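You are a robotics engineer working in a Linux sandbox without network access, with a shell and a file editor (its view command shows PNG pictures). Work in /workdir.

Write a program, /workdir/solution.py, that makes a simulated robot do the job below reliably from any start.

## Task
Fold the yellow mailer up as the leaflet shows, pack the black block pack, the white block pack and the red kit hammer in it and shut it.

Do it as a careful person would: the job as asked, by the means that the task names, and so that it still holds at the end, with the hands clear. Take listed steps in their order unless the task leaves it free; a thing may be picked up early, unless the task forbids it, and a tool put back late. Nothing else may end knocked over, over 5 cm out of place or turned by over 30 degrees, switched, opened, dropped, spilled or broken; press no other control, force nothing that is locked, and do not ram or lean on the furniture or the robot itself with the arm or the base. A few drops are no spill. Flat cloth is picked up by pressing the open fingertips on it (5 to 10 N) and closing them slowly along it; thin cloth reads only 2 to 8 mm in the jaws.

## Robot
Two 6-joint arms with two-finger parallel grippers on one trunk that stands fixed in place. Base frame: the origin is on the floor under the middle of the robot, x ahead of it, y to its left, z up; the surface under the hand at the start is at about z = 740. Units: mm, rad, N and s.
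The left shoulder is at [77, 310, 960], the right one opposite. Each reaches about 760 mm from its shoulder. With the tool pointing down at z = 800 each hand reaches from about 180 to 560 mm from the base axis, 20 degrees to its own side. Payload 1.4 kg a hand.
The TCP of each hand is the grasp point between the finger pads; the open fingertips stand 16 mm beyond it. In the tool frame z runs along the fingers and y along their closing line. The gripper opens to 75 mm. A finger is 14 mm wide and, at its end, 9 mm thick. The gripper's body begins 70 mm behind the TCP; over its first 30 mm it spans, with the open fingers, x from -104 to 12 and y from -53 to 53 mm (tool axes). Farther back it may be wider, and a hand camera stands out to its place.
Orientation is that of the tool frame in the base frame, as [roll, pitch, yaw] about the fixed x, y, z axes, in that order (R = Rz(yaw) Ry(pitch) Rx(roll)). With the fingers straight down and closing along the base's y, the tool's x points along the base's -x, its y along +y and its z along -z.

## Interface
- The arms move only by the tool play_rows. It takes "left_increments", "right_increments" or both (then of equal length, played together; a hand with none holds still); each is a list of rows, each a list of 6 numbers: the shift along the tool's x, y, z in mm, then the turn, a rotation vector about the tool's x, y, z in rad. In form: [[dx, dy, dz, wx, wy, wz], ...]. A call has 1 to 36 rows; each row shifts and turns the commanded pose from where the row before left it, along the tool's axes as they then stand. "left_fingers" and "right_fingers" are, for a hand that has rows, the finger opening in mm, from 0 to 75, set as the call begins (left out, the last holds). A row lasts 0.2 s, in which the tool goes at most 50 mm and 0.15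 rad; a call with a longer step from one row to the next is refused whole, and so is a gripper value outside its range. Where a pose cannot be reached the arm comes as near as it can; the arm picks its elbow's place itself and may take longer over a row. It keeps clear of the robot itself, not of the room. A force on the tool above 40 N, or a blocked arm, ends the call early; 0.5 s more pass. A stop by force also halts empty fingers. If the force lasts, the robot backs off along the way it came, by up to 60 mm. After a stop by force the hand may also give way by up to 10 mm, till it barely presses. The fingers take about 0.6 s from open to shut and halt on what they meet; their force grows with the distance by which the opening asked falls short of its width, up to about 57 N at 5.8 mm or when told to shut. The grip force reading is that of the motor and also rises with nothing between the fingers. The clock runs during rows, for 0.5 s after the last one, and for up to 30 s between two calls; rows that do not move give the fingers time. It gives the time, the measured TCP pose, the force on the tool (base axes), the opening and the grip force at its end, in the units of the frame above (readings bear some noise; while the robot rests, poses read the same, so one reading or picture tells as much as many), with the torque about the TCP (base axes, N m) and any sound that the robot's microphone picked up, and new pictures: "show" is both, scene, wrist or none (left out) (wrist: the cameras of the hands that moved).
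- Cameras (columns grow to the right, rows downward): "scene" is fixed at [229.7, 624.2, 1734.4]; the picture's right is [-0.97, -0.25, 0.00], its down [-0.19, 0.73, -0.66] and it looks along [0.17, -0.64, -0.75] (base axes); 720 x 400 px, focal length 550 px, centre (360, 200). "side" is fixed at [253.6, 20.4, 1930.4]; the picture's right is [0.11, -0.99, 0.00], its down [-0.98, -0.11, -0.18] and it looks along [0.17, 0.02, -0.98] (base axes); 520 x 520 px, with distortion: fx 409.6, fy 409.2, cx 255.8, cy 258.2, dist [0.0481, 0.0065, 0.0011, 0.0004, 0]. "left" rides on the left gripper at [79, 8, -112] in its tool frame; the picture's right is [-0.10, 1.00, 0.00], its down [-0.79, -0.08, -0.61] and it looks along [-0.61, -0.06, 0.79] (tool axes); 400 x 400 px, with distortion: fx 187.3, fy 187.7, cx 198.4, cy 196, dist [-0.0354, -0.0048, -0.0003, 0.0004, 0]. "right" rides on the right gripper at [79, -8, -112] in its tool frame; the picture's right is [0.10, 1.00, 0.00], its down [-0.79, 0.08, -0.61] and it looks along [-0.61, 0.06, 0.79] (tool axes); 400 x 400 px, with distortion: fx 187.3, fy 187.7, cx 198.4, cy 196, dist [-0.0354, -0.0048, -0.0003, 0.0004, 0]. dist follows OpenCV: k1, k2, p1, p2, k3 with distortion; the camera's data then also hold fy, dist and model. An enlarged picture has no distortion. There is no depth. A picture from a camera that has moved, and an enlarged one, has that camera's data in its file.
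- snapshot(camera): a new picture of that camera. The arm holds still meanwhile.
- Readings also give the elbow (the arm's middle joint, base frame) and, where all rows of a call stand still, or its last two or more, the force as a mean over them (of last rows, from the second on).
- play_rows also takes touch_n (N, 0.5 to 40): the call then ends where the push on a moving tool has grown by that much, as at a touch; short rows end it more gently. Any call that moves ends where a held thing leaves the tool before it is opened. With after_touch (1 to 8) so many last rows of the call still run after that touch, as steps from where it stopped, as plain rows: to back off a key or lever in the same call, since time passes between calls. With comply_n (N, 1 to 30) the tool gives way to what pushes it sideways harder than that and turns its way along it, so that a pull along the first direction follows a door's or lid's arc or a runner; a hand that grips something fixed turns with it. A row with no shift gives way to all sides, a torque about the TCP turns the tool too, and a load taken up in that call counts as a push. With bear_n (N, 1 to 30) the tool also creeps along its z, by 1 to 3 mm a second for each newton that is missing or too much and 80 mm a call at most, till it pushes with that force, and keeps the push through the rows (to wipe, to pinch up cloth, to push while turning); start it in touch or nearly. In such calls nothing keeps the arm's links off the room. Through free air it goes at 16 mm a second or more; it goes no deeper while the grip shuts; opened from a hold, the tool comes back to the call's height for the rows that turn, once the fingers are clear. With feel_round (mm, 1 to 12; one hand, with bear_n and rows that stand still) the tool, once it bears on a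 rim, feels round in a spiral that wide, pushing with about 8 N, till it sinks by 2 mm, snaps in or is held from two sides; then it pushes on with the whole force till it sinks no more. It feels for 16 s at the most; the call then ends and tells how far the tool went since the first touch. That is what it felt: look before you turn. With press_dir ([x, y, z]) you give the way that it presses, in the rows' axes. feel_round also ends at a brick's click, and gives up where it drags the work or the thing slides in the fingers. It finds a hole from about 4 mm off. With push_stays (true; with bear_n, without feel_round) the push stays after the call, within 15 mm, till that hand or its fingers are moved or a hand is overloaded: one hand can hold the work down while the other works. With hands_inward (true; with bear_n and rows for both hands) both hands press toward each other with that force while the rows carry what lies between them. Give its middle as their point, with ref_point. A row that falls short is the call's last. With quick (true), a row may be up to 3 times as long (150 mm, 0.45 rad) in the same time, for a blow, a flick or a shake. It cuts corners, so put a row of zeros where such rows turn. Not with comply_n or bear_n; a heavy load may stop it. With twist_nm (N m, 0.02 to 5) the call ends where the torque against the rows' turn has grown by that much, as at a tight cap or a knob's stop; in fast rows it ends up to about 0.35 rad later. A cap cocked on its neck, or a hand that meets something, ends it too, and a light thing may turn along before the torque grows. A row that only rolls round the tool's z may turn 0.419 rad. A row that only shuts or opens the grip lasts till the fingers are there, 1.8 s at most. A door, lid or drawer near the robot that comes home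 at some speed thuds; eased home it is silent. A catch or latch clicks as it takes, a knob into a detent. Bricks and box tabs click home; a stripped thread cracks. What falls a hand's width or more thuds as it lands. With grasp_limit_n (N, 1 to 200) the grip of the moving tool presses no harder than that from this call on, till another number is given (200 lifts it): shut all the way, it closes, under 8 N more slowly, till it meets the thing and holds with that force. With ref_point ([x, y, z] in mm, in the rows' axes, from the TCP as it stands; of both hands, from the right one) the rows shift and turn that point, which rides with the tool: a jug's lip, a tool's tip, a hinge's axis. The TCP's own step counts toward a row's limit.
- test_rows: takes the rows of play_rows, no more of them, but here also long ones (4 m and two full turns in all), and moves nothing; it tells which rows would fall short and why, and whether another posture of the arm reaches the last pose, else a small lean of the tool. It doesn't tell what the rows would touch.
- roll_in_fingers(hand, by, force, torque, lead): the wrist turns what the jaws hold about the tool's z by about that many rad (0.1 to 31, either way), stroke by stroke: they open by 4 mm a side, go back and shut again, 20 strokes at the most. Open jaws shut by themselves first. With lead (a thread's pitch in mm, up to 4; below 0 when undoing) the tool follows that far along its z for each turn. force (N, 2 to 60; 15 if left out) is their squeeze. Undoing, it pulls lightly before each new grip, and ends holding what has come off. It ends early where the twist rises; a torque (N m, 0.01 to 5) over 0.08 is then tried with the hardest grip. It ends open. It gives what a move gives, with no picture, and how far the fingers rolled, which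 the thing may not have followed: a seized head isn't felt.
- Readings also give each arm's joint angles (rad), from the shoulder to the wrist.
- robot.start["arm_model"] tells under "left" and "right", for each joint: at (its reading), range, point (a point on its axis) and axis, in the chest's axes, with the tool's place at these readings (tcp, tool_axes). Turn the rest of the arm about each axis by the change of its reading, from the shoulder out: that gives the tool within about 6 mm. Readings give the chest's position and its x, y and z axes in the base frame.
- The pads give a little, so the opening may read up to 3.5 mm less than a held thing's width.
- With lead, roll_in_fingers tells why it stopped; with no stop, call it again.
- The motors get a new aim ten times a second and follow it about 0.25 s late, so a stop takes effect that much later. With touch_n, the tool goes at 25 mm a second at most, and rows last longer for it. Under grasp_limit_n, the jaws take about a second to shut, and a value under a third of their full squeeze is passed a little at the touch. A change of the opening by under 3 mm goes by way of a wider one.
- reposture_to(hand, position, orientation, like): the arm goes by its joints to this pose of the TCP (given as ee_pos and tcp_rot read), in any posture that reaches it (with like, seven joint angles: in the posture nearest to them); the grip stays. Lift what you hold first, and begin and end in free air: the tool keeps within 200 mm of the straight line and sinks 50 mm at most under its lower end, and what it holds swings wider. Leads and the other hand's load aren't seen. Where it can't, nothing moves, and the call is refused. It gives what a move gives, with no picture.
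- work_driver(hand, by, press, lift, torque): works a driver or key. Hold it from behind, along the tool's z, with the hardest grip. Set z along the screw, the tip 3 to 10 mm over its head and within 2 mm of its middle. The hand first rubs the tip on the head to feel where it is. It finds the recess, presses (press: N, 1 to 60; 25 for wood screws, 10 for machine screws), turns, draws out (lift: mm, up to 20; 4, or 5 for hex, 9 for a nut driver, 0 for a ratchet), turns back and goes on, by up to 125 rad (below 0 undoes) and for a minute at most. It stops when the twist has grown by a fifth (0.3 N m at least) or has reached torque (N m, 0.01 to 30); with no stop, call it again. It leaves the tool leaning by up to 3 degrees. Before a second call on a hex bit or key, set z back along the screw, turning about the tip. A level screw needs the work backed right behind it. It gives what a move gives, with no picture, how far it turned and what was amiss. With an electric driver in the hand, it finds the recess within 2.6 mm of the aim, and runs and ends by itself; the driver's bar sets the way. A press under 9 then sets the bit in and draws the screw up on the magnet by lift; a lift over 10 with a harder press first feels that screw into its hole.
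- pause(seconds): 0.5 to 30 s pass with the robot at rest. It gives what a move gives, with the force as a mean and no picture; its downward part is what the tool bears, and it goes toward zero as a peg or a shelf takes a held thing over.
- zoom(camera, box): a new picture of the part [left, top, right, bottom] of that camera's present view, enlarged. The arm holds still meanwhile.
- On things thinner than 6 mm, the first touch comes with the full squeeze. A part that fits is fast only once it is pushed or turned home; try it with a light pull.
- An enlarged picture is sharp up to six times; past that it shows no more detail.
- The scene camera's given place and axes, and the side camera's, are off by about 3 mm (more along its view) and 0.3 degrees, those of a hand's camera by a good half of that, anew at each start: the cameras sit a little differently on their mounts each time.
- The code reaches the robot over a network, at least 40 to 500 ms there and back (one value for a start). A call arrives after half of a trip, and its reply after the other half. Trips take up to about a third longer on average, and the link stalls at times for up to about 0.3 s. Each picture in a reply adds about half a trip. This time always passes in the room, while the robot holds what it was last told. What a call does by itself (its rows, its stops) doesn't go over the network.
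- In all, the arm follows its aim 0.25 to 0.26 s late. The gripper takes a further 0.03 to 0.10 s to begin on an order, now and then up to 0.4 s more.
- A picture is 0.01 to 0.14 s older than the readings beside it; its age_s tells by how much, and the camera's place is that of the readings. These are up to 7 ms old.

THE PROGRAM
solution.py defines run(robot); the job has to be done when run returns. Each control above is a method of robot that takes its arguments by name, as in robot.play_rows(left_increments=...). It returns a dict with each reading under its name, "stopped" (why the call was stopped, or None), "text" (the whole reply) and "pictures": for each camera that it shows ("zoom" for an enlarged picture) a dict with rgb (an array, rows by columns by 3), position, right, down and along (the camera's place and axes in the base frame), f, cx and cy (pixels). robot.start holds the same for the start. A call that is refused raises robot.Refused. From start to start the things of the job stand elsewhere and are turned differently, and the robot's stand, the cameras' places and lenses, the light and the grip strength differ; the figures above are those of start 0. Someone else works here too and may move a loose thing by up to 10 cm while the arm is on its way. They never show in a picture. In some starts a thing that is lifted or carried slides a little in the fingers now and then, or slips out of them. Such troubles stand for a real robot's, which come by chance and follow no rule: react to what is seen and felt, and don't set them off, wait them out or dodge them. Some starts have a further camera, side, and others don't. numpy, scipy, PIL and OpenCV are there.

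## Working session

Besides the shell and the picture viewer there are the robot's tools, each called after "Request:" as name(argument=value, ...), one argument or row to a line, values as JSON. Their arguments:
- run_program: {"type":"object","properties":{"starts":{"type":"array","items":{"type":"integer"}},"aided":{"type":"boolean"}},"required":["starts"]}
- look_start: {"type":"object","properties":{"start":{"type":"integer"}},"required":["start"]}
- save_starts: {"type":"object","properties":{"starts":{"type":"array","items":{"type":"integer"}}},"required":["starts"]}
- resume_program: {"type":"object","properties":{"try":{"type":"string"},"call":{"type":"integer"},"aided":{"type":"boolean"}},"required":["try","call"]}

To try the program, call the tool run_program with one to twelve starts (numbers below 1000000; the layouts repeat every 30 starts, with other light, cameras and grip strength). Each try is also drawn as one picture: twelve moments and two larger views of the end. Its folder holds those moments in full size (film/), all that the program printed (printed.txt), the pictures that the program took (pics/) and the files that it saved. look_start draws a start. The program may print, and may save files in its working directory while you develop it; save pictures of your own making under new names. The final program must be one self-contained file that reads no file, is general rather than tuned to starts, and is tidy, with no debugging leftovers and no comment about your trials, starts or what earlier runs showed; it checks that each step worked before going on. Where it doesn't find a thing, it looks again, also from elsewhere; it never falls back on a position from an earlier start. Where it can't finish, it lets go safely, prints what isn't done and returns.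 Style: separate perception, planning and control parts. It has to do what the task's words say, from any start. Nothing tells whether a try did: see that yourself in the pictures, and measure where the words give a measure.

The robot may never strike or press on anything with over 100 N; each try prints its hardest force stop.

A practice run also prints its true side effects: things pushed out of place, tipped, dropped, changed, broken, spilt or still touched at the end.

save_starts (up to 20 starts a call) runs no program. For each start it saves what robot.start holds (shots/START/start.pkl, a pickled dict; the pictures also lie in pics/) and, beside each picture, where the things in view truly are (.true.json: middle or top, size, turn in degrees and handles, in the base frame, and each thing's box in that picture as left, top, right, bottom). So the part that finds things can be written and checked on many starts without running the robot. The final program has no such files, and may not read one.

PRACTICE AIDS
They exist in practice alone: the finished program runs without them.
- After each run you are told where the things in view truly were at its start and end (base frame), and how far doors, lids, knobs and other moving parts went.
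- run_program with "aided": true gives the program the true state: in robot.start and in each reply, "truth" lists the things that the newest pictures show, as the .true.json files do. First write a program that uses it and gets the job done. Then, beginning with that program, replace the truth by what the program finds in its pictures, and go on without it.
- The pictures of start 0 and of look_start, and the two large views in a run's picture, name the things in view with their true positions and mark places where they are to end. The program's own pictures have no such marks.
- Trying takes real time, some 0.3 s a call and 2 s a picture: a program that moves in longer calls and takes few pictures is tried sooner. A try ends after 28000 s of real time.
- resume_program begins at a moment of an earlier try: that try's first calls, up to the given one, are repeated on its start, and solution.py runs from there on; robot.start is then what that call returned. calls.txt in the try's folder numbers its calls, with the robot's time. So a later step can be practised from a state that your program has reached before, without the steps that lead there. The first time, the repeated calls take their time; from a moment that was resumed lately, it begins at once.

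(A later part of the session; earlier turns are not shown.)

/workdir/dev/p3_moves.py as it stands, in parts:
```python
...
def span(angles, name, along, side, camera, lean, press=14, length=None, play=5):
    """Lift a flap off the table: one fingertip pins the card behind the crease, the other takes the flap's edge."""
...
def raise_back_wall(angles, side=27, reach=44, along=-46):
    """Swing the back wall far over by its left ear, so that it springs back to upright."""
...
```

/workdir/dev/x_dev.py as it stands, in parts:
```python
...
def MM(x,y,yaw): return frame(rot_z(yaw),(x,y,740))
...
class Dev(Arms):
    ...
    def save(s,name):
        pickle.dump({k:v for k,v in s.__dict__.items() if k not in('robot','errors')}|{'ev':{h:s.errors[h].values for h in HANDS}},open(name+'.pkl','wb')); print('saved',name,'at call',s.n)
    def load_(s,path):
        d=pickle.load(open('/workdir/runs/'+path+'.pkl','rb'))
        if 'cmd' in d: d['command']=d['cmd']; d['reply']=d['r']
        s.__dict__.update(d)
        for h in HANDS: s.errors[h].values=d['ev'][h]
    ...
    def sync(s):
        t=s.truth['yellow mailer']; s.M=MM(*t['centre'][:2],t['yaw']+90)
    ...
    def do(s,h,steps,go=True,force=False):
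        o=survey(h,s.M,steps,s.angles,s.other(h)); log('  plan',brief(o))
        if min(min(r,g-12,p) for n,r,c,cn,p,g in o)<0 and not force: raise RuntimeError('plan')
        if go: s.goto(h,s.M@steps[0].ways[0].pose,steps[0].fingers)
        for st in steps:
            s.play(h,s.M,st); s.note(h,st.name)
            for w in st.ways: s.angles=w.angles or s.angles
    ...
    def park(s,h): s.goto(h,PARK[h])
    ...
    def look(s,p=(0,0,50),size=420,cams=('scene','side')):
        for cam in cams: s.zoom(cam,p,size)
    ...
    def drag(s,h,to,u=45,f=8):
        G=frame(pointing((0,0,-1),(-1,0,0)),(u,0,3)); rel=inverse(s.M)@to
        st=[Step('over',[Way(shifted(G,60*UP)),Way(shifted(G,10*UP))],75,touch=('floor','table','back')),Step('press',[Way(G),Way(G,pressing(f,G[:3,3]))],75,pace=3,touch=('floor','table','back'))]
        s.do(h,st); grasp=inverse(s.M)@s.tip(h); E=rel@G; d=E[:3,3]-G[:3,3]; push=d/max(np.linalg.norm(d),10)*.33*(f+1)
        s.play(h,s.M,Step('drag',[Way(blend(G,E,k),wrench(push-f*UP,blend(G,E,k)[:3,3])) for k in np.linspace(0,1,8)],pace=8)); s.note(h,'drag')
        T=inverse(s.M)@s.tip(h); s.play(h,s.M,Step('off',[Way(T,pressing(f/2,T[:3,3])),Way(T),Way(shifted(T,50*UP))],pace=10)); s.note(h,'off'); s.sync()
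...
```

```bash
cd /workdir; ls dev runs | head -100; wc -l dev/p*.py dev/x_dev.py; cat dev/x_dev.py
```

```text
dev:
__pycache__
base0.py
calib1.pkl
calib1.py
calib2.py
calib3.py
cam.py
geo.py
mk.sh
mont.py
p0_geometry.py
p1_card.py
p2_room.py
p3_moves.py
p4_arms.py
planx.py
show.sh
x_dev.py
x_exp.py

runs:
002_start0
003_start0
004_start0
004_start10
004_start6
005_start0
006_start0
007_start0
008_start0
009_start0
010_start0
011_start0
012_start0
013_start0
014_start0
015_start0
016_start0
017_start0
018_start0
019_start0
020_start0
021_start0
022_start0
023_start0
024_start0
025_start0
026_start0
027_start0
028_start0
029_start0
030_start0
031_start0
032_start0
  249 dev/p0_geometry.py
   81 dev/p1_card.py
   43 dev/p2_room.py
  116 dev/p3_moves.py
  101 dev/p4_arms.py
    3 dev/planx.py
   82 dev/x_dev.py
  675 total
# ---------------------------------------------------------------- dev harness
import pickle,sys,os
sys.path.insert(0,'/workdir/dev')
import geo
np.set_printoptions(precision=1,suppress=True,linewidth=200)
LOG=open('log.txt','w')
def log(*a): print(*a,file=LOG,flush=True)
def aim(az,tilt,roll=0): return rot_z(az)@rot_y(-tilt)@rot_z(roll)@DOWN
def MM(x,y,yaw): return frame(rot_z(yaw),(x,y,740))
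def survey(h,M,steps,angles=None,other=None):
    """per step: reach, card gap, plate gap, arm gap"""
    out=[]
    for st in steps:
        r=c=p=g=999; cn=''
        for w in st.ways:
            angles=w.angles or angles or {}
            r=min(r,reach_margin(h,M@w.pose)); B=arm_balls(h,solve_joints(h,M@w.pose)[0],st.width)
            c,cn=min((c,cn),card_gap(moved_balls(inverse(M),B),angles,st.touch)); p=min(p,plate_gap(B[:len(hand_balls(0))]))
            if other is not None: g=min(g,ball_gap(B,other))
        out.append((st.name,r,c,cn,p,g))
    return out
def brief(o): return ' | '.join('%s r%d c%d%s p%d g%d'%(n,r,c,''.join(x[0] for x in cn.split()),p,g) for n,r,c,cn,p,g in o).replace(' g999','')
def worst(o): return min(min(r,c,p-10,g-15) for n,r,c,cn,p,g in o)
class Dev(Arms):
    def __init__(s,robot):
        super().__init__(robot); s.n=0; s.angles={}; s.truth={t['name']:t for t in robot.start['truth']}
    def save(s,name):
        pickle.dump({k:v for k,v in s.__dict__.items() if k not in('robot','errors')}|{'ev':{h:s.errors[h].values for h in HANDS}},open(name+'.pkl','wb')); print('saved',name,'at call',s.n)
    def load_(s,path):
        d=pickle.load(open('/workdir/runs/'+path+'.pkl','rb'))
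        if 'cmd' in d: d['command']=d['cmd']; d['reply']=d['r']
        s.__dict__.update(d)
        for h in HANDS: s.errors[h].values=d['ev'][h]
    def call(s,name,**k):
        s.n+=1; r=super().call(name,**k)
        if 'time' in r:
            for l in r['text'].split('\n'):
                if not l.startswith(('stops so far','time:','left_','right_','chest ','left joints allow','right joints allow')): log('   TEXT',l)
        if 'truth' in r: s.truth={t['name']:t for t in r['truth']}
        return r
    def sync(s):
        t=s.truth['yellow mailer']; s.M=MM(*t['centre'][:2],t['yaw']+90)
    def state(s):
        m=s.truth.get('yellow mailer')
        return (str([*m['centre'],m['yaw']+90,m['tilt']]).replace('.0','') if m else '')+' '+' '.join(''.join(w[0] for w in n.split()[2:])+'=%d'%t['now'] for n,t in s.truth.items() if 'now' in t and abs(t['now'])>=1.5)
    def note(s,h,name):
        t=(inverse(s.M)@s.tip(h)); g=inverse(s.M)@s.aim(h); q=s.joints(h); tq=np.radians(solve_joints(h,s.command[h])[0]-q)*JOINT_STIFFNESS
        J=np.array([joint_torques(h,q,wrench(e,s.tip(h)[:3,3])) for e in s.M[:3,:3].T]).T; W=1/np.array([.5,.5,.5,.15,.15,.15]); f=np.linalg.lstsq(J*W[:,None],tq*W,rcond=None)[0]
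        log(s.n,name,h[0],np.round(t[:3,3]).astype(int),'err',np.round(t[:3,3]-g[:3,3]).astype(int),'%.0fdeg'%gap(t,g)[1],'f',f,'w',s.width(h),'|',s.state())
    def other(s,h): return s.balls('left' if h=='right' else 'right')
    def do(s,h,steps,go=True,force=False):
        o=survey(h,s.M,steps,s.angles,s.other(h)); log('  plan',brief(o))
        if min(min(r,g-12,p) for n,r,c,cn,p,g in o)<0 and not force: raise RuntimeError('plan')
        if go: s.goto(h,s.M@steps[0].ways[0].pose,steps[0].fingers)
        for st in steps:
            s.play(h,s.M,st); s.note(h,st.name)
            for w in st.ways: s.angles=w.angles or s.angles
    def goto(s,h,T,opening=None):
        a=s.aim(h); best=None; oth=s.other(h)
        for st in [[T]]+[[shifted(a,z*UP),shifted(T,z2*UP),T] for z,z2 in((40,40),(0,80),(80,0),(100,100),(160,160))]+[[shifted(a,60*UP),PARK[h],shifted(T,60*UP),T]]:
            q=[solve_joints(h,x)[0] for x in [a]+st]; m=min(reach_margin(h,x) for x in st)+20
            for qa,qb in zip(q,q[1:]):
                for qq in np.linspace(qa,qb,12):
                    B=arm_balls(h,qq,75 if opening is None else opening); m=min(m,card_gap(moved_balls(inverse(s.M),B),s.angles)[0],plate_gap(B[:len(hand_balls(0))])-10,ball_gap(B,oth)-15)
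            if best is None or m>best[0]+3: best=(m,st)
            if m>15: break
        if best[0]<8: log('  TRANSIT',round(best[0]))
        s.glide(h,best[1],opening)
    def park(s,h): s.goto(h,PARK[h])
    def zoom(s,cam,p,size):
        c=s.cams[cam]; q=apply(inverse(geo.camT(c)),apply(s.M,p)); uv=geo.pix(c,q); r=size/2*c['f']/q[2]; H,W=c['rgb'].shape[:2]; rx=r*W/H
        return s.call('zoom',camera=cam,box=[int(max(0,uv[0]-rx)),int(max(0,uv[1]-r)),int(min(W,uv[0]+rx)),int(min(H,uv[1]+r))])['pictures']['zoom']
    def look(s,p=(0,0,50),size=420,cams=('scene','side')):
        for cam in cams: s.zoom(cam,p,size)
    def eye(s,h): s.call('zoom',camera=h,box=[0,0,400,400])
    def drag(s,h,to,u=45,f=8):
        G=frame(pointing((0,0,-1),(-1,0,0)),(u,0,3)); rel=inverse(s.M)@to
        st=[Step('over',[Way(shifted(G,60*UP)),Way(shifted(G,10*UP))],75,touch=('floor','table','back')),Step('press',[Way(G),Way(G,pressing(f,G[:3,3]))],75,pace=3,touch=('floor','table','back'))]
        s.do(h,st); grasp=inverse(s.M)@s.tip(h); E=rel@G; d=E[:3,3]-G[:3,3]; push=d/max(np.linalg.norm(d),10)*.33*(f+1)
        s.play(h,s.M,Step('drag',[Way(blend(G,E,k),wrench(push-f*UP,blend(G,E,k)[:3,3])) for k in np.linspace(0,1,8)],pace=8)); s.note(h,'drag')
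        T=inverse(s.M)@s.tip(h); s.play(h,s.M,Step('off',[Way(T,pressing(f/2,T[:3,3])),Way(T),Way(shifted(T,50*UP))],pace=10)); s.note(h,'off'); s.sync()
PARK={h:frame(aim(0,10),[330,-500 if h=='right' else 250,980]) for h in HANDS}
```

```bash
cd /workdir; cat dev/p0_geometry.py dev/p1_card.py
```

```text
import cv2
import numpy as np
from scipy.ndimage import map_coordinates
from scipy.optimize import least_squares
from scipy.spatial.transform import Rotation

# ---------------------------------------------------------------- geometry

HANDS = ("left", "right")
SIGN = {"left": 1, "right": -1}
DOWN = np.diag([-1.0, 1.0, -1.0])
UP = np.array([0.0, 0.0, 1.0])


def unit(v):
    v = np.asarray(v, float)
    return v / np.linalg.norm(v)


def turn(axis, degrees):
    """Rotation matrix about an axis."""
    return cv2.Rodrigues(unit(axis) * np.radians(degrees))[0]


def rot_x(degrees):
    return turn((1, 0, 0), degrees)


def rot_y(degrees):
    return turn((0, 1, 0), degrees)


def rot_z(degrees):
    return turn((0, 0, 1), degrees)


def rotvec(matrix):
    return Rotation.from_matrix(matrix[:3, :3]).as_rotvec()


def frame(rotation=np.eye(3), origin=(0, 0, 0)):
    pose = np.eye(4)
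    pose[:3, :3] = rotation
    pose[:3, 3] = origin
    return pose


def inverse(pose):
    return frame(pose[:3, :3].T, -pose[:3, :3].T @ pose[:3, 3])


def apply(pose, points):
    return np.asarray(points, float) @ pose[:3, :3].T + pose[:3, 3]


def hinge(point, axis, degrees):
    """Rigid turn about a line."""
    rotation = turn(axis, degrees)
    return frame(rotation, np.asarray(point, float) - rotation @ point)


def nudge(values):
    """Small pose change from a shift (mm) and a rotation vector (degrees)."""
    return frame(cv2.Rodrigues(np.radians(np.array(values[3:6], float)))[0], values[:3])


def blend(a, b, share):
    step = cv2.Rodrigues(rotvec(a[:3, :3].T @ b[:3, :3]) * share)[0]
    return frame(a[:3, :3] @ step, a[:3, 3] + share * (b[:3, 3] - a[:3, 3]))


def gap(a, b):
    """Distance (mm) and angle (degrees) between two poses."""
    cosine = (np.trace(a[:3, :3].T @ b[:3, :3]) - 1) / 2
    return np.linalg.norm(a[:3, 3] - b[:3, 3]), np.degrees(np.arccos(np.clip(cosine, -1, 1)))


def wrench(force=(0, 0, 0), point=(0, 0, 0), moment=(0, 0, 0)):
    """A force (N) at a point and a moment (N mm), as force and moment about the origin."""
    return np.r_[force, np.cross(point, force) + moment].astype(float)


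def move_wrench(pose, load):
    return wrench(pose[:3, :3] @ load[:3], pose[:3, 3], pose[:3, :3] @ load[3:])


def pointing(z, x):
    """The rotation whose z axis is `z` and whose x axis is nearest to `x`."""
    z = unit(z)
    y = unit(np.cross(z, x))
    return np.array([np.cross(y, z), y, z]).T


def heading(pose):
    return np.degrees(np.arctan2(pose[1, 0], pose[0, 0]))


def sin(degrees):
    return np.sin(np.radians(degrees))


def cos(degrees):
    return np.cos(np.radians(degrees))


def wrap(degrees):
    return (degrees + 180) % 360 - 180


# ---------------------------------------------------------------- arm model

JOINT_POINTS = np.array([[60, 0, -41], [80, 0, 0], [80, 0, 264], [325, 0, 324], [364.5, 0, 250], [325, 0, 214.7]])
JOINT_AXES = np.array([[0, 0, 1], [0, 1, 0], [0, 1, 0], [0, 1, 0], [1, 0, 0], [0, 0, 1]], float)
JOINT_LOW = np.array([-148, -88, -88, -178, -88, -118.0])
JOINT_HIGH = np.array([148, 118, 85, -2, 88, 118.0])
JOINT_STIFFNESS = np.array([80, 80, 80, 10, 10, 10.0])
TIP = frame(origin=(0, 0, 16))
TIP_AT_REST = frame(DOWN, (281, 0, 83.7)) @ TIP


def read_joints(reply, hand):
    """Joint angles in degrees, counted alike for both arms from the model's rest posture."""
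    angles = np.degrees(reply[hand + "_joint angles"])[[0, 1, 3, 4, 5, 6]] - [0, 0, 90, 90, 90, 0]
    return angles * [-SIGN[hand], 1, 1, 1, SIGN[hand], SIGN[hand]]


def read_tip(reply, hand):
    """Pose of the fingertips' middle as the motors give it."""
    rotation = Rotation.from_euler("xyz", reply[hand + "_tcp_rot"]).as_matrix()
    return frame(rotation, reply[hand + "_ee_pos"]) @ TIP


def link_frames(hand, joints):
    pose, frames = frame(origin=(0, 300 * SIGN[hand], 960)), []
    for point, axis, angle in zip(JOINT_POINTS, JOINT_AXES, joints):
        pose = pose @ hinge(point, axis, angle)
        frames.append(pose)
    return frames


def forward(hand, joints):
    return link_frames(hand, joints)[-1] @ TIP_AT_REST


def joint_torques(hand, joints, load):
    """What each motor bears (N m) for a load: force (N) and its moment about the base's origin (N mm)."""
    frames = link_frames(hand, joints)
    return np.array([f[:3, :3] @ axis @ (load[3:] - np.cross(apply(f, point), load[:3]))
                     for f, point, axis in zip(frames, JOINT_POINTS, JOINT_AXES)]) / 1000


def solve_joints(hand, tip):
    """Closed-form joint angles for one or many fingertip poses, and the reach (mm) that the arm has to spare."""
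    wrist = tip[..., :3, :] @ (-44, 0, -182.3, 1) - (60, 300 * SIGN[hand], 960)
    base = np.arctan2(wrist[..., 1], wrist[..., 0])
    r = tip[..., :3, :3] @ DOWN
    c, s = np.cos(base)[..., None], np.sin(base)[..., None]
    ahead, aside = c * r[..., 0, :] + s * r[..., 1, :], c * r[..., 1, :] - s * r[..., 0, :]
    pitch = np.arctan2(ahead[..., 2], r[..., 2, 2])
    yaw = -np.arcsin(np.clip(aside[..., 2], -1, 1))
    roll = np.arctan2(aside[..., 0], aside[..., 1])
    out = np.hypot(wrist[..., 0], wrist[..., 1]) - 20 + 74 * np.sin(pitch)
    up = wrist[..., 2] + 74 * np.cos(pitch)
    upper, lower, span = 264.0, np.hypot(245, 60), np.hypot(out, up)
    bend = np.arccos(np.clip((span ** 2 - upper ** 2 - lower ** 2) / (2 * upper * lower), -1, 1))
    shoulder = np.arctan2(out, up) - np.arctan2(lower * np.sin(bend), upper + lower * np.cos(bend))
    elbow = bend - np.arctan2(245, 60)
    joints = np.degrees(np.stack([base, shoulder, elbow, pitch - shoulder - elbow, yaw, roll], -1))
    return joints, upper + lower - span


def reach_margin(hand, tip):
    """Room left to the nearest joint limit (degrees) or to the stretched arm (mm)."""
    joints, spare = solve_joints(hand, tip)
    return np.minimum(spare, np.minimum(joints - JOINT_LOW, JOINT_HIGH - joints).min(-1))


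class ArmErrors:
    """Where the fingertips truly are for given motor angles: joint offsets and a shift of the base."""

    def __init__(self, hand):
        self.hand = hand
        self.values = np.zeros(15)

    def true_tip(self, joints, values=None):
        values = self.values if values is None else values
        return frame(origin=values[6:9]) @ forward(self.hand, joints + values[:6])

    def true_camera(self, joints, mount, values=None):
        values = self.values if values is None else values
        return self.true_tip(joints, values) @ nudge(values[9:15]) @ mount

    def motor_joints(self, tip, load):
        """The joint angles to command so that the soft arm truly comes to `tip` and there puts on `load`."""
        joints, _ = solve_joints(self.hand, frame(origin=-self.values[6:9]) @ tip)
        if load.any():
            joints = joints + np.degrees(joint_torques(self.hand, joints, load) / JOINT_STIFFNESS)
        return joints - self.values[:6]

    def fit(self, views):
        """views: (joints, camera mount on the hand, camera pose measured against the blank)."""
        prior = np.r_[np.full(6, 2.5), np.full(3, 10.0), np.full(3, 1.2), np.full(3, 0.2)]

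        def residuals(values):
            rows = []
            for joints, mount, seen in views:
                error = inverse(self.true_camera(joints, mount, values) @ inverse(mount)) @ seen @ inverse(mount)
                rows += [*error[:3, 3], *(4 * np.degrees(rotvec(error)))]
            return np.r_[rows, values / prior]

        fit = least_squares(residuals, self.values, loss="soft_l1", f_scale=2.0)
        self.values = fit.x
        return np.linalg.norm(fit.fun[:-15].reshape(-1, 6)[:, :3], axis=1)


def _chain(a, b, count, radius):
    return [(*p, radius) for p in np.linspace(a, b, count)]


ARM_BALLS = {
    1: np.array(_chain((80, 0, 40), (80, 0, 264), 5, 45)),
    2: np.array(_chain((110, 0, 315), (325, 0, 324), 7, 40)),
    3: np.array(_chain((365, 0, 250), (405, 0, 250), 2, 36) + [(365, 0, 295, 34)]),
}
BODY_BALLS = np.array(
    _chain((-44, 0, -112), (-44, 0, -190), 4, 32)
    + [(x, y, -85, 16) for x in (-88, -60, -32, -4) for y in (-32, 0, 32)]
    + _chain((10, 0, -135), (65, 0, -135), 4, 9) + [(88, 0, -134, 19), (-86, 0, -108, 20)])
FINGER_BALLS = np.array(
    [(-3, 4, -2, 4.5), (3, 4, -2, 4.5), (-13, 5, -13, 5), (2, 5, -13, 5), (-23, 6, -24, 6), (-10, 6, -24, 6),
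     (2, 6, -24, 6), (-35, 9, -39, 9), (-17, 9, -39, 9), (0, 9, -39, 9), (-52, 12, -59, 12), (-28, 12, -58, 12),
     (-2, 12, -58, 12), (-72, 13, -71, 12), (-90, 13, -75, 12), (-45, 14, -76, 14), (-4, 14, -76, 14)], float)


def hand_balls(opening):
    """Spheres (x, y, z, radius) that cover a gripper, in the fingertips' frame."""
    finger = FINGER_BALLS + (0, opening / 2, 0, 0)
    return np.vstack([finger, finger * (1, -1, 1, 1), BODY_BALLS])


def arm_balls(hand, joints, opening):
    frames = link_frames(hand, joints)
    parts = [(frames[-1] @ TIP_AT_REST, hand_balls(opening))] + [(frames[i], b) for i, b in ARM_BALLS.items()]
    return np.vstack([np.c_[apply(pose, balls[:, :3]), balls[:, 3]] for pose, balls in parts])


def ball_gap(a, b):
    return (np.linalg.norm(a[:, None, :3] - b[None, :, :3], axis=2) - a[:, None, 3] - b[None, :, 3]).min()



# ---------------------------------------------------------------- the mailer's shape
# Mailer frame: origin on the table under the floor's middle, x toward the lid, y to the left.

TABLE = 740.0
CARD = 2.8
SIDES = {"left": 1, "right": -1}


class Panel:
    """A flat piece of the blank. Its own frame sits on its crease: x points away from the crease, z is up."""

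    def __init__(self, parent, crease, outward, outline):
        self.parent = parent
        along = np.array([*outward, 0.0])
        self.flat = frame(np.array([along, np.cross(UP, along), UP]).T, (*crease, CARD / 2))
        corners = apply(inverse(self.flat), [(*p, CARD / 2) for p in outline])
        edges = np.roll(corners, -1, 0) - corners
        self.corners = corners if np.cross(corners, edges)[:, 2].sum() > 0 else corners[::-1]
        edges = np.roll(self.corners, -1, 0) - self.corners
        self.normals = np.cross(edges, UP) / np.linalg.norm(edges, axis=1)[:, None]
        self.offsets = (self.normals * self.corners).sum(1)
        self.length = self.corners[:, 0].max()
        self.stiffness = 0.0274 * np.ptp(self.corners[abs(self.corners[:, 0]) < 1, 1]) if parent else 0

    def distance(self, points):
        """Distance from the card's surface of points given in the panel's frame."""
        outside = np.maximum((points @ self.normals.T - self.offsets).max(-1), 0)
        return np.hypot(outside, np.maximum(abs(points[..., 2]) - CARD / 2, 0))


def _panels():
    def both(half):
        return half + [(u, -v) for u, v in half[::-1]]

    panels = {
        "floor": Panel(None, (0, 0), (1, 0), both([(-66.5, 108), (66.5, 108)])),
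        "front": Panel("floor", (-66.5, 0), (-1, 0), both([(-66.5, 106), (-137.7, 106)])),
        "back": Panel("floor", (66.5, 0), (1, 0), both([(66.5, 105.5), (137.5, 105.5)])),
        "lid": Panel("back", (137.5, 0), (1, 0), both([(137.5, 98), (267.3, 98)])),
        "tuck": Panel("lid", (267.3, 0), (1, 0),
                      both([(267.3, 92.7), (310, 92.7), (319, 91), (326, 86), (330.7, 79), (332.5, 70)])),
    }
    ear = [(135.5, 106), (133, 143), (119.5, 167.5), (74, 167.5), (69.7, 163.5), (69.7, 106)]
    wing = [(142, 98), (142, 104), (144.5, 113), (152.5, 128), (171, 145), (194.5, 159), (239, 159), (260, 98)]
    for side, s in SIDES.items():
        def add(name, parent, crease, outline):
            panels[f"{side} {name}"] = Panel(parent, (crease[0], s * crease[1]), (0, s), [(u, s * v) for u, v in outline])

        add("front ear", "front", (-66.5, 106), [(-u, v) for u, v in ear])
        add("back ear", "back", (66.5, 106), ear)
        add("wing", "lid", (137.5, 98), wing)
        add("outer", "floor", (0, 108), [(-68.2, 108), (-68.2, 180.2), (68.2, 180.2), (68.2, 108)])
        add("top", f"{side} outer", (0, 180.2), [(-64, 180.2), (-64, 186), (64, 186), (64, 180.2)])
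        add("inner", f"{side} top", (0, 186), [(-64, 186), (-61, 255.3), (61, 255.3), (64, 186)])
    return panels


PANELS = _panels()


def crease_frames(angles):
    """Every panel's frame in the mailer frame, for crease angles in degrees (flat where none is given)."""
    frames = {}
    for name, panel in PANELS.items():
        base = frames[panel.parent] @ inverse(PANELS[panel.parent].flat) if panel.parent else np.eye(4)
        c, s = cos(angles.get(name, 0)), sin(angles.get(name, 0))
        frames[name] = base @ panel.flat @ frame([[c, 0, -s], [0, 1, 0], [s, 0, c]])
    return frames


def set_angle(most):
    """The angle that a crease keeps after it was folded this far."""
    return max(0.0, 0.557 * most - 7)


def crease_moment(name, angle, kept=0.0):
    """The moment (N mm) that holds a crease at this angle, if it has kept the angle `kept` so far."""
    elastic = max(12.6, 7 + 0.443 * abs(angle))
    return PANELS[name].stiffness * np.clip(angle - kept, -elastic, elastic)
```

```bash
cd /workdir; cat dev/p2_room.py dev/p3_moves.py dev/p4_arms.py; cat runs/032_start0/log.txt
```

```text
# ---------------------------------------------------------------- planning: room for the arms

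NO_LOAD = np.zeros(6)
FINGER_COUNT = 2 * len(FINGER_BALLS)
PLATE_MIDDLE, PLATE_HALF = np.array([47, 0, 822]), np.array([123, 425, 43])


class Way:
    """A pose of the fingertips, the load that the hand puts on there, and the creases' angles then."""

    def __init__(self, pose, load=NO_LOAD, angles=None):
        self.pose, self.load, self.angles = pose, load, angles


class Step:
    """One stretch of a hand's work, in the mailer's frame.

    `fingers` is the opening asked for and `width` the one expected; `touch` names what the fingers may meet."""

    def __init__(self, name, ways, fingers=None, width=None, grip=None, pace=10, touch=(), rows=1):
        self.name, self.ways, self.fingers, self.grip = name, ways, fingers, grip
        self.width = fingers if width is None else width
        self.pace, self.touch, self.rows = pace, touch, rows


def card_gap(balls, angles, touch=()):
    """The least room (mm) between spheres in the mailer's frame and the card or the table, and what sets it."""
    fingers = np.arange(len(balls)) < FINGER_COUNT
    gaps = {"table": balls[:, 2]}
    for name, pose in crease_frames(angles).items():
        gaps[name] = PANELS[name].distance((balls[:, :3] - pose[:3, 3]) @ pose[:3, :3])
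    return min(((d - balls[:, 3])[~fingers if name in touch else slice(None)].min(), name) for name, d in gaps.items())


def plate_gap(balls):
    outside = np.maximum(abs(balls[:, :3] - PLATE_MIDDLE) - PLATE_HALF, 0)
    return (np.linalg.norm(outside, axis=1) - balls[:, 3]).min()


def moved_balls(pose, balls):
    return np.c_[apply(pose, balls[:, :3]), balls[:, 3]]


# ---------------------------------------------------------------- planning: the moves that fold card

def pressing(force, point):
    return wrench((0, 0, -force), point)


def jaws(panel, reach, along, lean, side, camera):
    """Fingertips at `reach` from a crease and `along` it, lying in a plane that stands `lean` degrees off `panel`.

    The fingers point at the crease, slanted by `side` toward its +y; `camera` is the sign of the camera's y."""
    return panel @ frame(rot_y(-lean), (reach, along, 0)) @ frame(rot_z(-side) @ pointing((-1, 0, 0), (0, camera, 0)))


def shifted(pose, shift):
    return frame(origin=shift) @ pose


def backed(pose, distance):
    return pose @ frame(origin=(0, 0, -distance))


def span(angles, name, along, side, camera, lean, press=14, length=None, play=5):
    """Lift a flap off the table: one fingertip pins the card behind the crease, the other takes the flap's edge."""
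    crease = crease_frames(angles)[name]
    outward = crease[:3, 0]
    edge = (length or PANELS[name].length) + play
    start = jaws(crease, edge - 37.5, along, 88, side, camera)
    heel = apply(crease, (edge - 84 + play / 2, along, 1.6))
    middle = start[:3, 3]
    touch = ("table", *PANELS)

    def turned(degrees):
        return hinge(heel, crease[:3, 1], -degrees) @ start

    up = dict(angles, **{name: lean})
    swing = [Way(turned(a), pressing(press, heel), dict(angles, **{name: a})) for a in np.linspace(4, lean, 12)]
    free = shifted(turned(lean), 5 * (UP - outward))
    return [
        Step("over", [Way(shifted(start, z * UP), angles=angles) for z in (60, 11)], 75, touch=touch),
        Step("press", [Way(start), Way(start, pressing(press, middle))], 75, pace=3, touch=touch),
        Step("close", [Way(start, pressing(press, middle))], 0, 70, grip=15, touch=touch, rows=9),
        Step("span", swing, None, 70, touch=touch),
        Step("open", [Way(turned(lean), pressing(2, heel), up), Way(free)], 75, touch=touch),
        Step("away", [Way(shifted(turned(0.7 * lean), 60 * UP), angles=dict(angles, **{name: set_angle(lean)}))], 75,
             pace=20, touch=touch),
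    ]


def seize(angles, name, to, depth, along, side, camera, grips=(20, 200), length=None, press=3):
    """Pinch a raised flap with jaws that stand at the angle `to`; as they shut, the flap rises to that angle."""
    crease = crease_frames(dict(angles, **{name: 0}))[name]
    length = length or PANELS[name].length
    rest = angles[name]
    touch = ("table", name, PANELS[name].parent)

    def width(angle):
        return depth * np.tan(np.radians(to - angle)) + CARD

    def pose(angle, offset):
        edge = crease @ frame(origin=(length * cos(angle), 0, length * sin(angle)))
        return jaws(edge @ frame(rot_y(-to), rot_y(-to) @ (0, 0, offset - CARD / 2)), -depth, along, 0, side, camera)

    opening = min(75, max(30, width(rest) + 14))
    start = pose(rest, opening / 2 - 5)
    load = pressing(press, apply(crease, (0, along, 0)))
    steps = [Step("over", [Way(backed(start, 60), angles=angles), Way(backed(start, 20))], opening, touch=touch),
             Step("down", [Way(start)], opening, pace=5, touch=touch)]
    marks = np.linspace(rest, to, len(grips) + 1)
    for grip, low, high in zip(grips, marks, marks[1:]):
        ways = [Way(pose(a, width(a) / 2), load, dict(angles, **{name: a})) for a in np.linspace(low, high, 6)]
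        steps.append(Step("squeeze", ways, 0, width(high), grip=grip, touch=touch))
    return steps


def swing(name, course, reach, along, side, camera, loads, touch=()):
    """Carry a pinched panel through a course of crease angles."""
    ways = [Way(jaws(crease_frames(angles)[name], reach, along, 0, side, camera), load, angles)
            for angles, load in zip(course, loads)]
    return Step("swing", ways, None, 3, touch=(name, *touch))


def let_go(way, name, opening=30, distance=55):
    return [Step("let go", [Way(way.pose, angles=way.angles)], opening, touch=(name,), rows=2),
            Step("away", [Way(backed(way.pose, distance))], opening, pace=15, touch=(name,))]


def course(angles, names, marks, stride=6):
    """Crease angles from mark to mark, in small strides."""
    marks = np.array(marks, float).reshape(len(marks), -1)
    rows = [marks[0]]
    for a, b in zip(marks, marks[1:]):
        rows += list(np.linspace(a, b, int(np.ceil(abs(b - a).max() / stride)) + 1)[1:])
    return [dict(angles, **dict(zip(names, row))) for row in rows]


def holding(angles, kept, names):
    """The moments that hold these creases at their angles."""
    frames = crease_frames(angles)
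    return wrench(moment=sum(-frames[n][:3, 1] * crease_moment(n, angles[n], kept.get(n, 0)) for n in names))


def raise_back_wall(angles, side=27, reach=44, along=-46):
    """Swing the back wall far over by its left ear, so that it springs back to upright."""
    ear = "left back ear"
    over = course(angles, ("back", ear), [(0, 60), (30, 35), (60, 15), (90, 0), (120, -10), (150, -20), (172, -35)])
    back = course(angles, ("back", ear), [(172, -35), (150, -20), (120, -10), (88, 0)], 10)[1:]
    corner = (66.5, 106, 0)

    def load(state, kept):
        return holding(state, {"back": kept, ear: 20}, ("back", ear)) + pressing(3 + state["back"] / 40, corner)

    return seize(angles, ear, 60, PANELS[ear].length - reach, along, side, 1) + [
        swing(ear, part, reach, along, side, 1, [load(state, kept) for state in part], ("left wing",))
        for part, kept in ((over[:6], 0), (over[6:16], 0), (over[16:26], 0), (over[26:], 0), (back, 88))]


# ---------------------------------------------------------------- control

class Trouble(Exception):
    """A step did not go as planned."""


class Arms:
    """Moves the fingertips along true poses in the base frame, allowing for the arms' errors and softness."""

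    def __init__(self, robot):
        self.robot = robot
        self.reply = robot.start
        self.errors = {hand: ArmErrors(hand) for hand in HANDS}
        self.command = {hand: read_tip(self.reply, hand) for hand in HANDS}
        self.load = {hand: NO_LOAD for hand in HANDS}

    def call(self, control, **arguments):
        reply = getattr(self.robot, control)(**arguments)
        if "time" in reply:
            self.reply = reply
        return reply

    def joints(self, hand):
        return read_joints(self.reply, hand)

    def tip(self, hand):
        return self.errors[hand].true_tip(self.joints(hand))

    def width(self, hand):
        return self.reply[hand + "_width"]

    def balls(self, hand):
        return arm_balls(hand, self.joints(hand) + self.errors[hand].values[:6], self.width(hand))

    def aim(self, hand):
        """The true pose that the hand is told to hold, less the lead that makes its load."""
        joints = solve_joints(hand, self.command[hand])[0]
        bend = np.zeros(6)
        for _ in range(3):
            bend = np.degrees(joint_torques(hand, joints - bend + self.errors[hand].values[:6], self.load[hand])
                              / JOINT_STIFFNESS)
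        return self.errors[hand].true_tip(joints - bend)

    def rows(self, hand, ways, pace, least):
        """Commanded poses, one for each row, through ways given in the base frame."""
        pose, load, poses = self.aim(hand), self.load[hand], []
        for way in ways:
            distance, angle = gap(pose, way.pose)
            count = int(np.ceil(max(distance / pace, angle / 6.5, np.linalg.norm(way.load[:3] - load[:3]) / 2, 0.1)))
            for share in np.arange(1, count + 1) / count:
                joints = self.errors[hand].motor_joints(blend(pose, way.pose, share), load + share * (way.load - load))
                poses.append(forward(hand, joints))
            pose, load = way.pose, way.load
        self.load[hand] = load
        return poses + poses[-1:] * (least - len(poses))

    def follow(self, paths, pace=10, least=1, **options):
        """Play ways for one hand or both; raises Trouble where the robot stops."""
        self.send({hand: self.rows(hand, ways, pace, least) for hand, ways in paths.items()}, **options)

    def send(self, poses, **options):
        count = max(map(len, poses.values()))
        for first in range(0, count, 36):
            increments = {}
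            for hand, row_poses in poses.items():
                rows = increments[hand + "_increments"] = []
                for index in range(first, min(first + 36, count)):
                    pose = row_poses[min(index, len(row_poses) - 1)]
                    change = TIP @ inverse(self.command[hand]) @ pose @ inverse(TIP)
                    rows.append([float(x) for x in (*change[:3, 3], *rotvec(change))])
                    self.command[hand] = pose
            stopped = self.call("play_rows", **increments, **options)["stopped"]
            if stopped:
                for hand in poses:
                    self.command[hand], self.load[hand] = read_tip(self.reply, hand), NO_LOAD
                raise Trouble(stopped)

    def play(self, hand, place, step):
        """Carry out a step that is planned in the frame `place`."""
        options = {}
        if step.fingers is not None:
            options[hand + "_fingers"] = float(step.fingers)
        if step.grip:
            options["grasp_limit_n"] = step.grip
        ways = [Way(place @ way.pose, move_wrench(place, way.load)) for way in step.ways]
        self.follow({hand: ways}, step.pace, step.rows, **options)

    def glide(self, hand, stations, opening=None):
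        """Go through free air by the joints, past stations given as true poses."""
        joints, poses = solve_joints(hand, self.command[hand])[0], []
        for station in stations:
            target = self.errors[hand].motor_joints(station, NO_LOAD)
            fine = [forward(hand, q) for q in np.linspace(joints, target, 9)]
            strides = np.array([gap(a, b) for a, b in zip(fine, fine[1:])]).max(0) * 8
            count = int(np.ceil(max(strides[0] / 35, strides[1] / 7.5, 0.1)))
            poses += [forward(hand, q) for q in np.linspace(joints, target, count + 1)[1:]]
            joints = target
        self.load[hand] = NO_LOAD
        self.send({hand: poses}, **({} if opening is None else {hand + "_fingers": float(opening)}))
  plan over r36 c61rbe p151 g328 | press r46 c59l p150 g330
28 over r [46  0 17] err [1 0 4] 0deg f [-0.   0.1 -2.1] w 75.1 | [382, -214, 741, -8, 0] 
29 press r [45 -1  3] err [ 0 -1  0] 0deg f [-0.1  0.1 -7.9] w 75.0 | [382, -214, 741, -8, 0] 
30 drag r [65 -5  3] err [11  2  0] 2deg f [ 1.3 -1.9 -7.6] w 75.1 | [385, -217, 741, -7, 0] 
31 off r [63 -5 49] err [-2  1 -4] 1deg f [ 0.1 -0.1  1.7] w 75.1 | [385, -217, 741, -7, 0] 
  plan over r-3 c77f p40 g209 | press r-3 c66f p40 g226 | close r-3 c66f p42 g226 | span r-1 c56f p48 g224 | open r12 c56f p91 g242 | away r7 c125f p80 g215
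```

```bash
cd /workdir; sed -i 's/def drag(s,h,to,u=45,f=8)/def drag(s,h,to,u=45,f=14)/' dev/x_dev.py; cat dev/mk.sh dev/show.sh dev/planx.py; dev/mk.sh <<'E'
def run(robot):
    d=Dev(robot); d.load_('005_start0/cal'); d.sync()
    d.drag('right',MM(415,-250,28)); d.save('dragged')
    d.do('right',span({},'front',-45,0,-1,42))
    d.do('right',span(d.angles,'left back ear',-30,-15,1,58)); d.park('right'); d.sync(); d.save('spanned')
    d.do('left',raise_back_wall(d.angles)); d.look(); d.save('back')
E
```

```text
#!/bin/bash
cd /workdir; cat dev/p[0-9]_*.py dev/x_dev.py - > solution.py
#!/bin/bash
# show.sh [cols] [H] : log and zoom montage of the newest run
r=$(ls -d /workdir/runs/* | tail -1); cut -c1-190 $r/log.txt; cd $r/pics 2>/dev/null || exit; python3 /workdir/dev/mont.py /workdir/pics/m.png ${1:-4} ${2:-300} $(ls *zoom.png | tail -${3:-16})
import glob,os
os.chdir('/tmp')
exec(''.join(open(f).read() for f in sorted(glob.glob('/workdir/dev/p[0-9]_*.py')))+open('/workdir/dev/x_dev.py').read())
```

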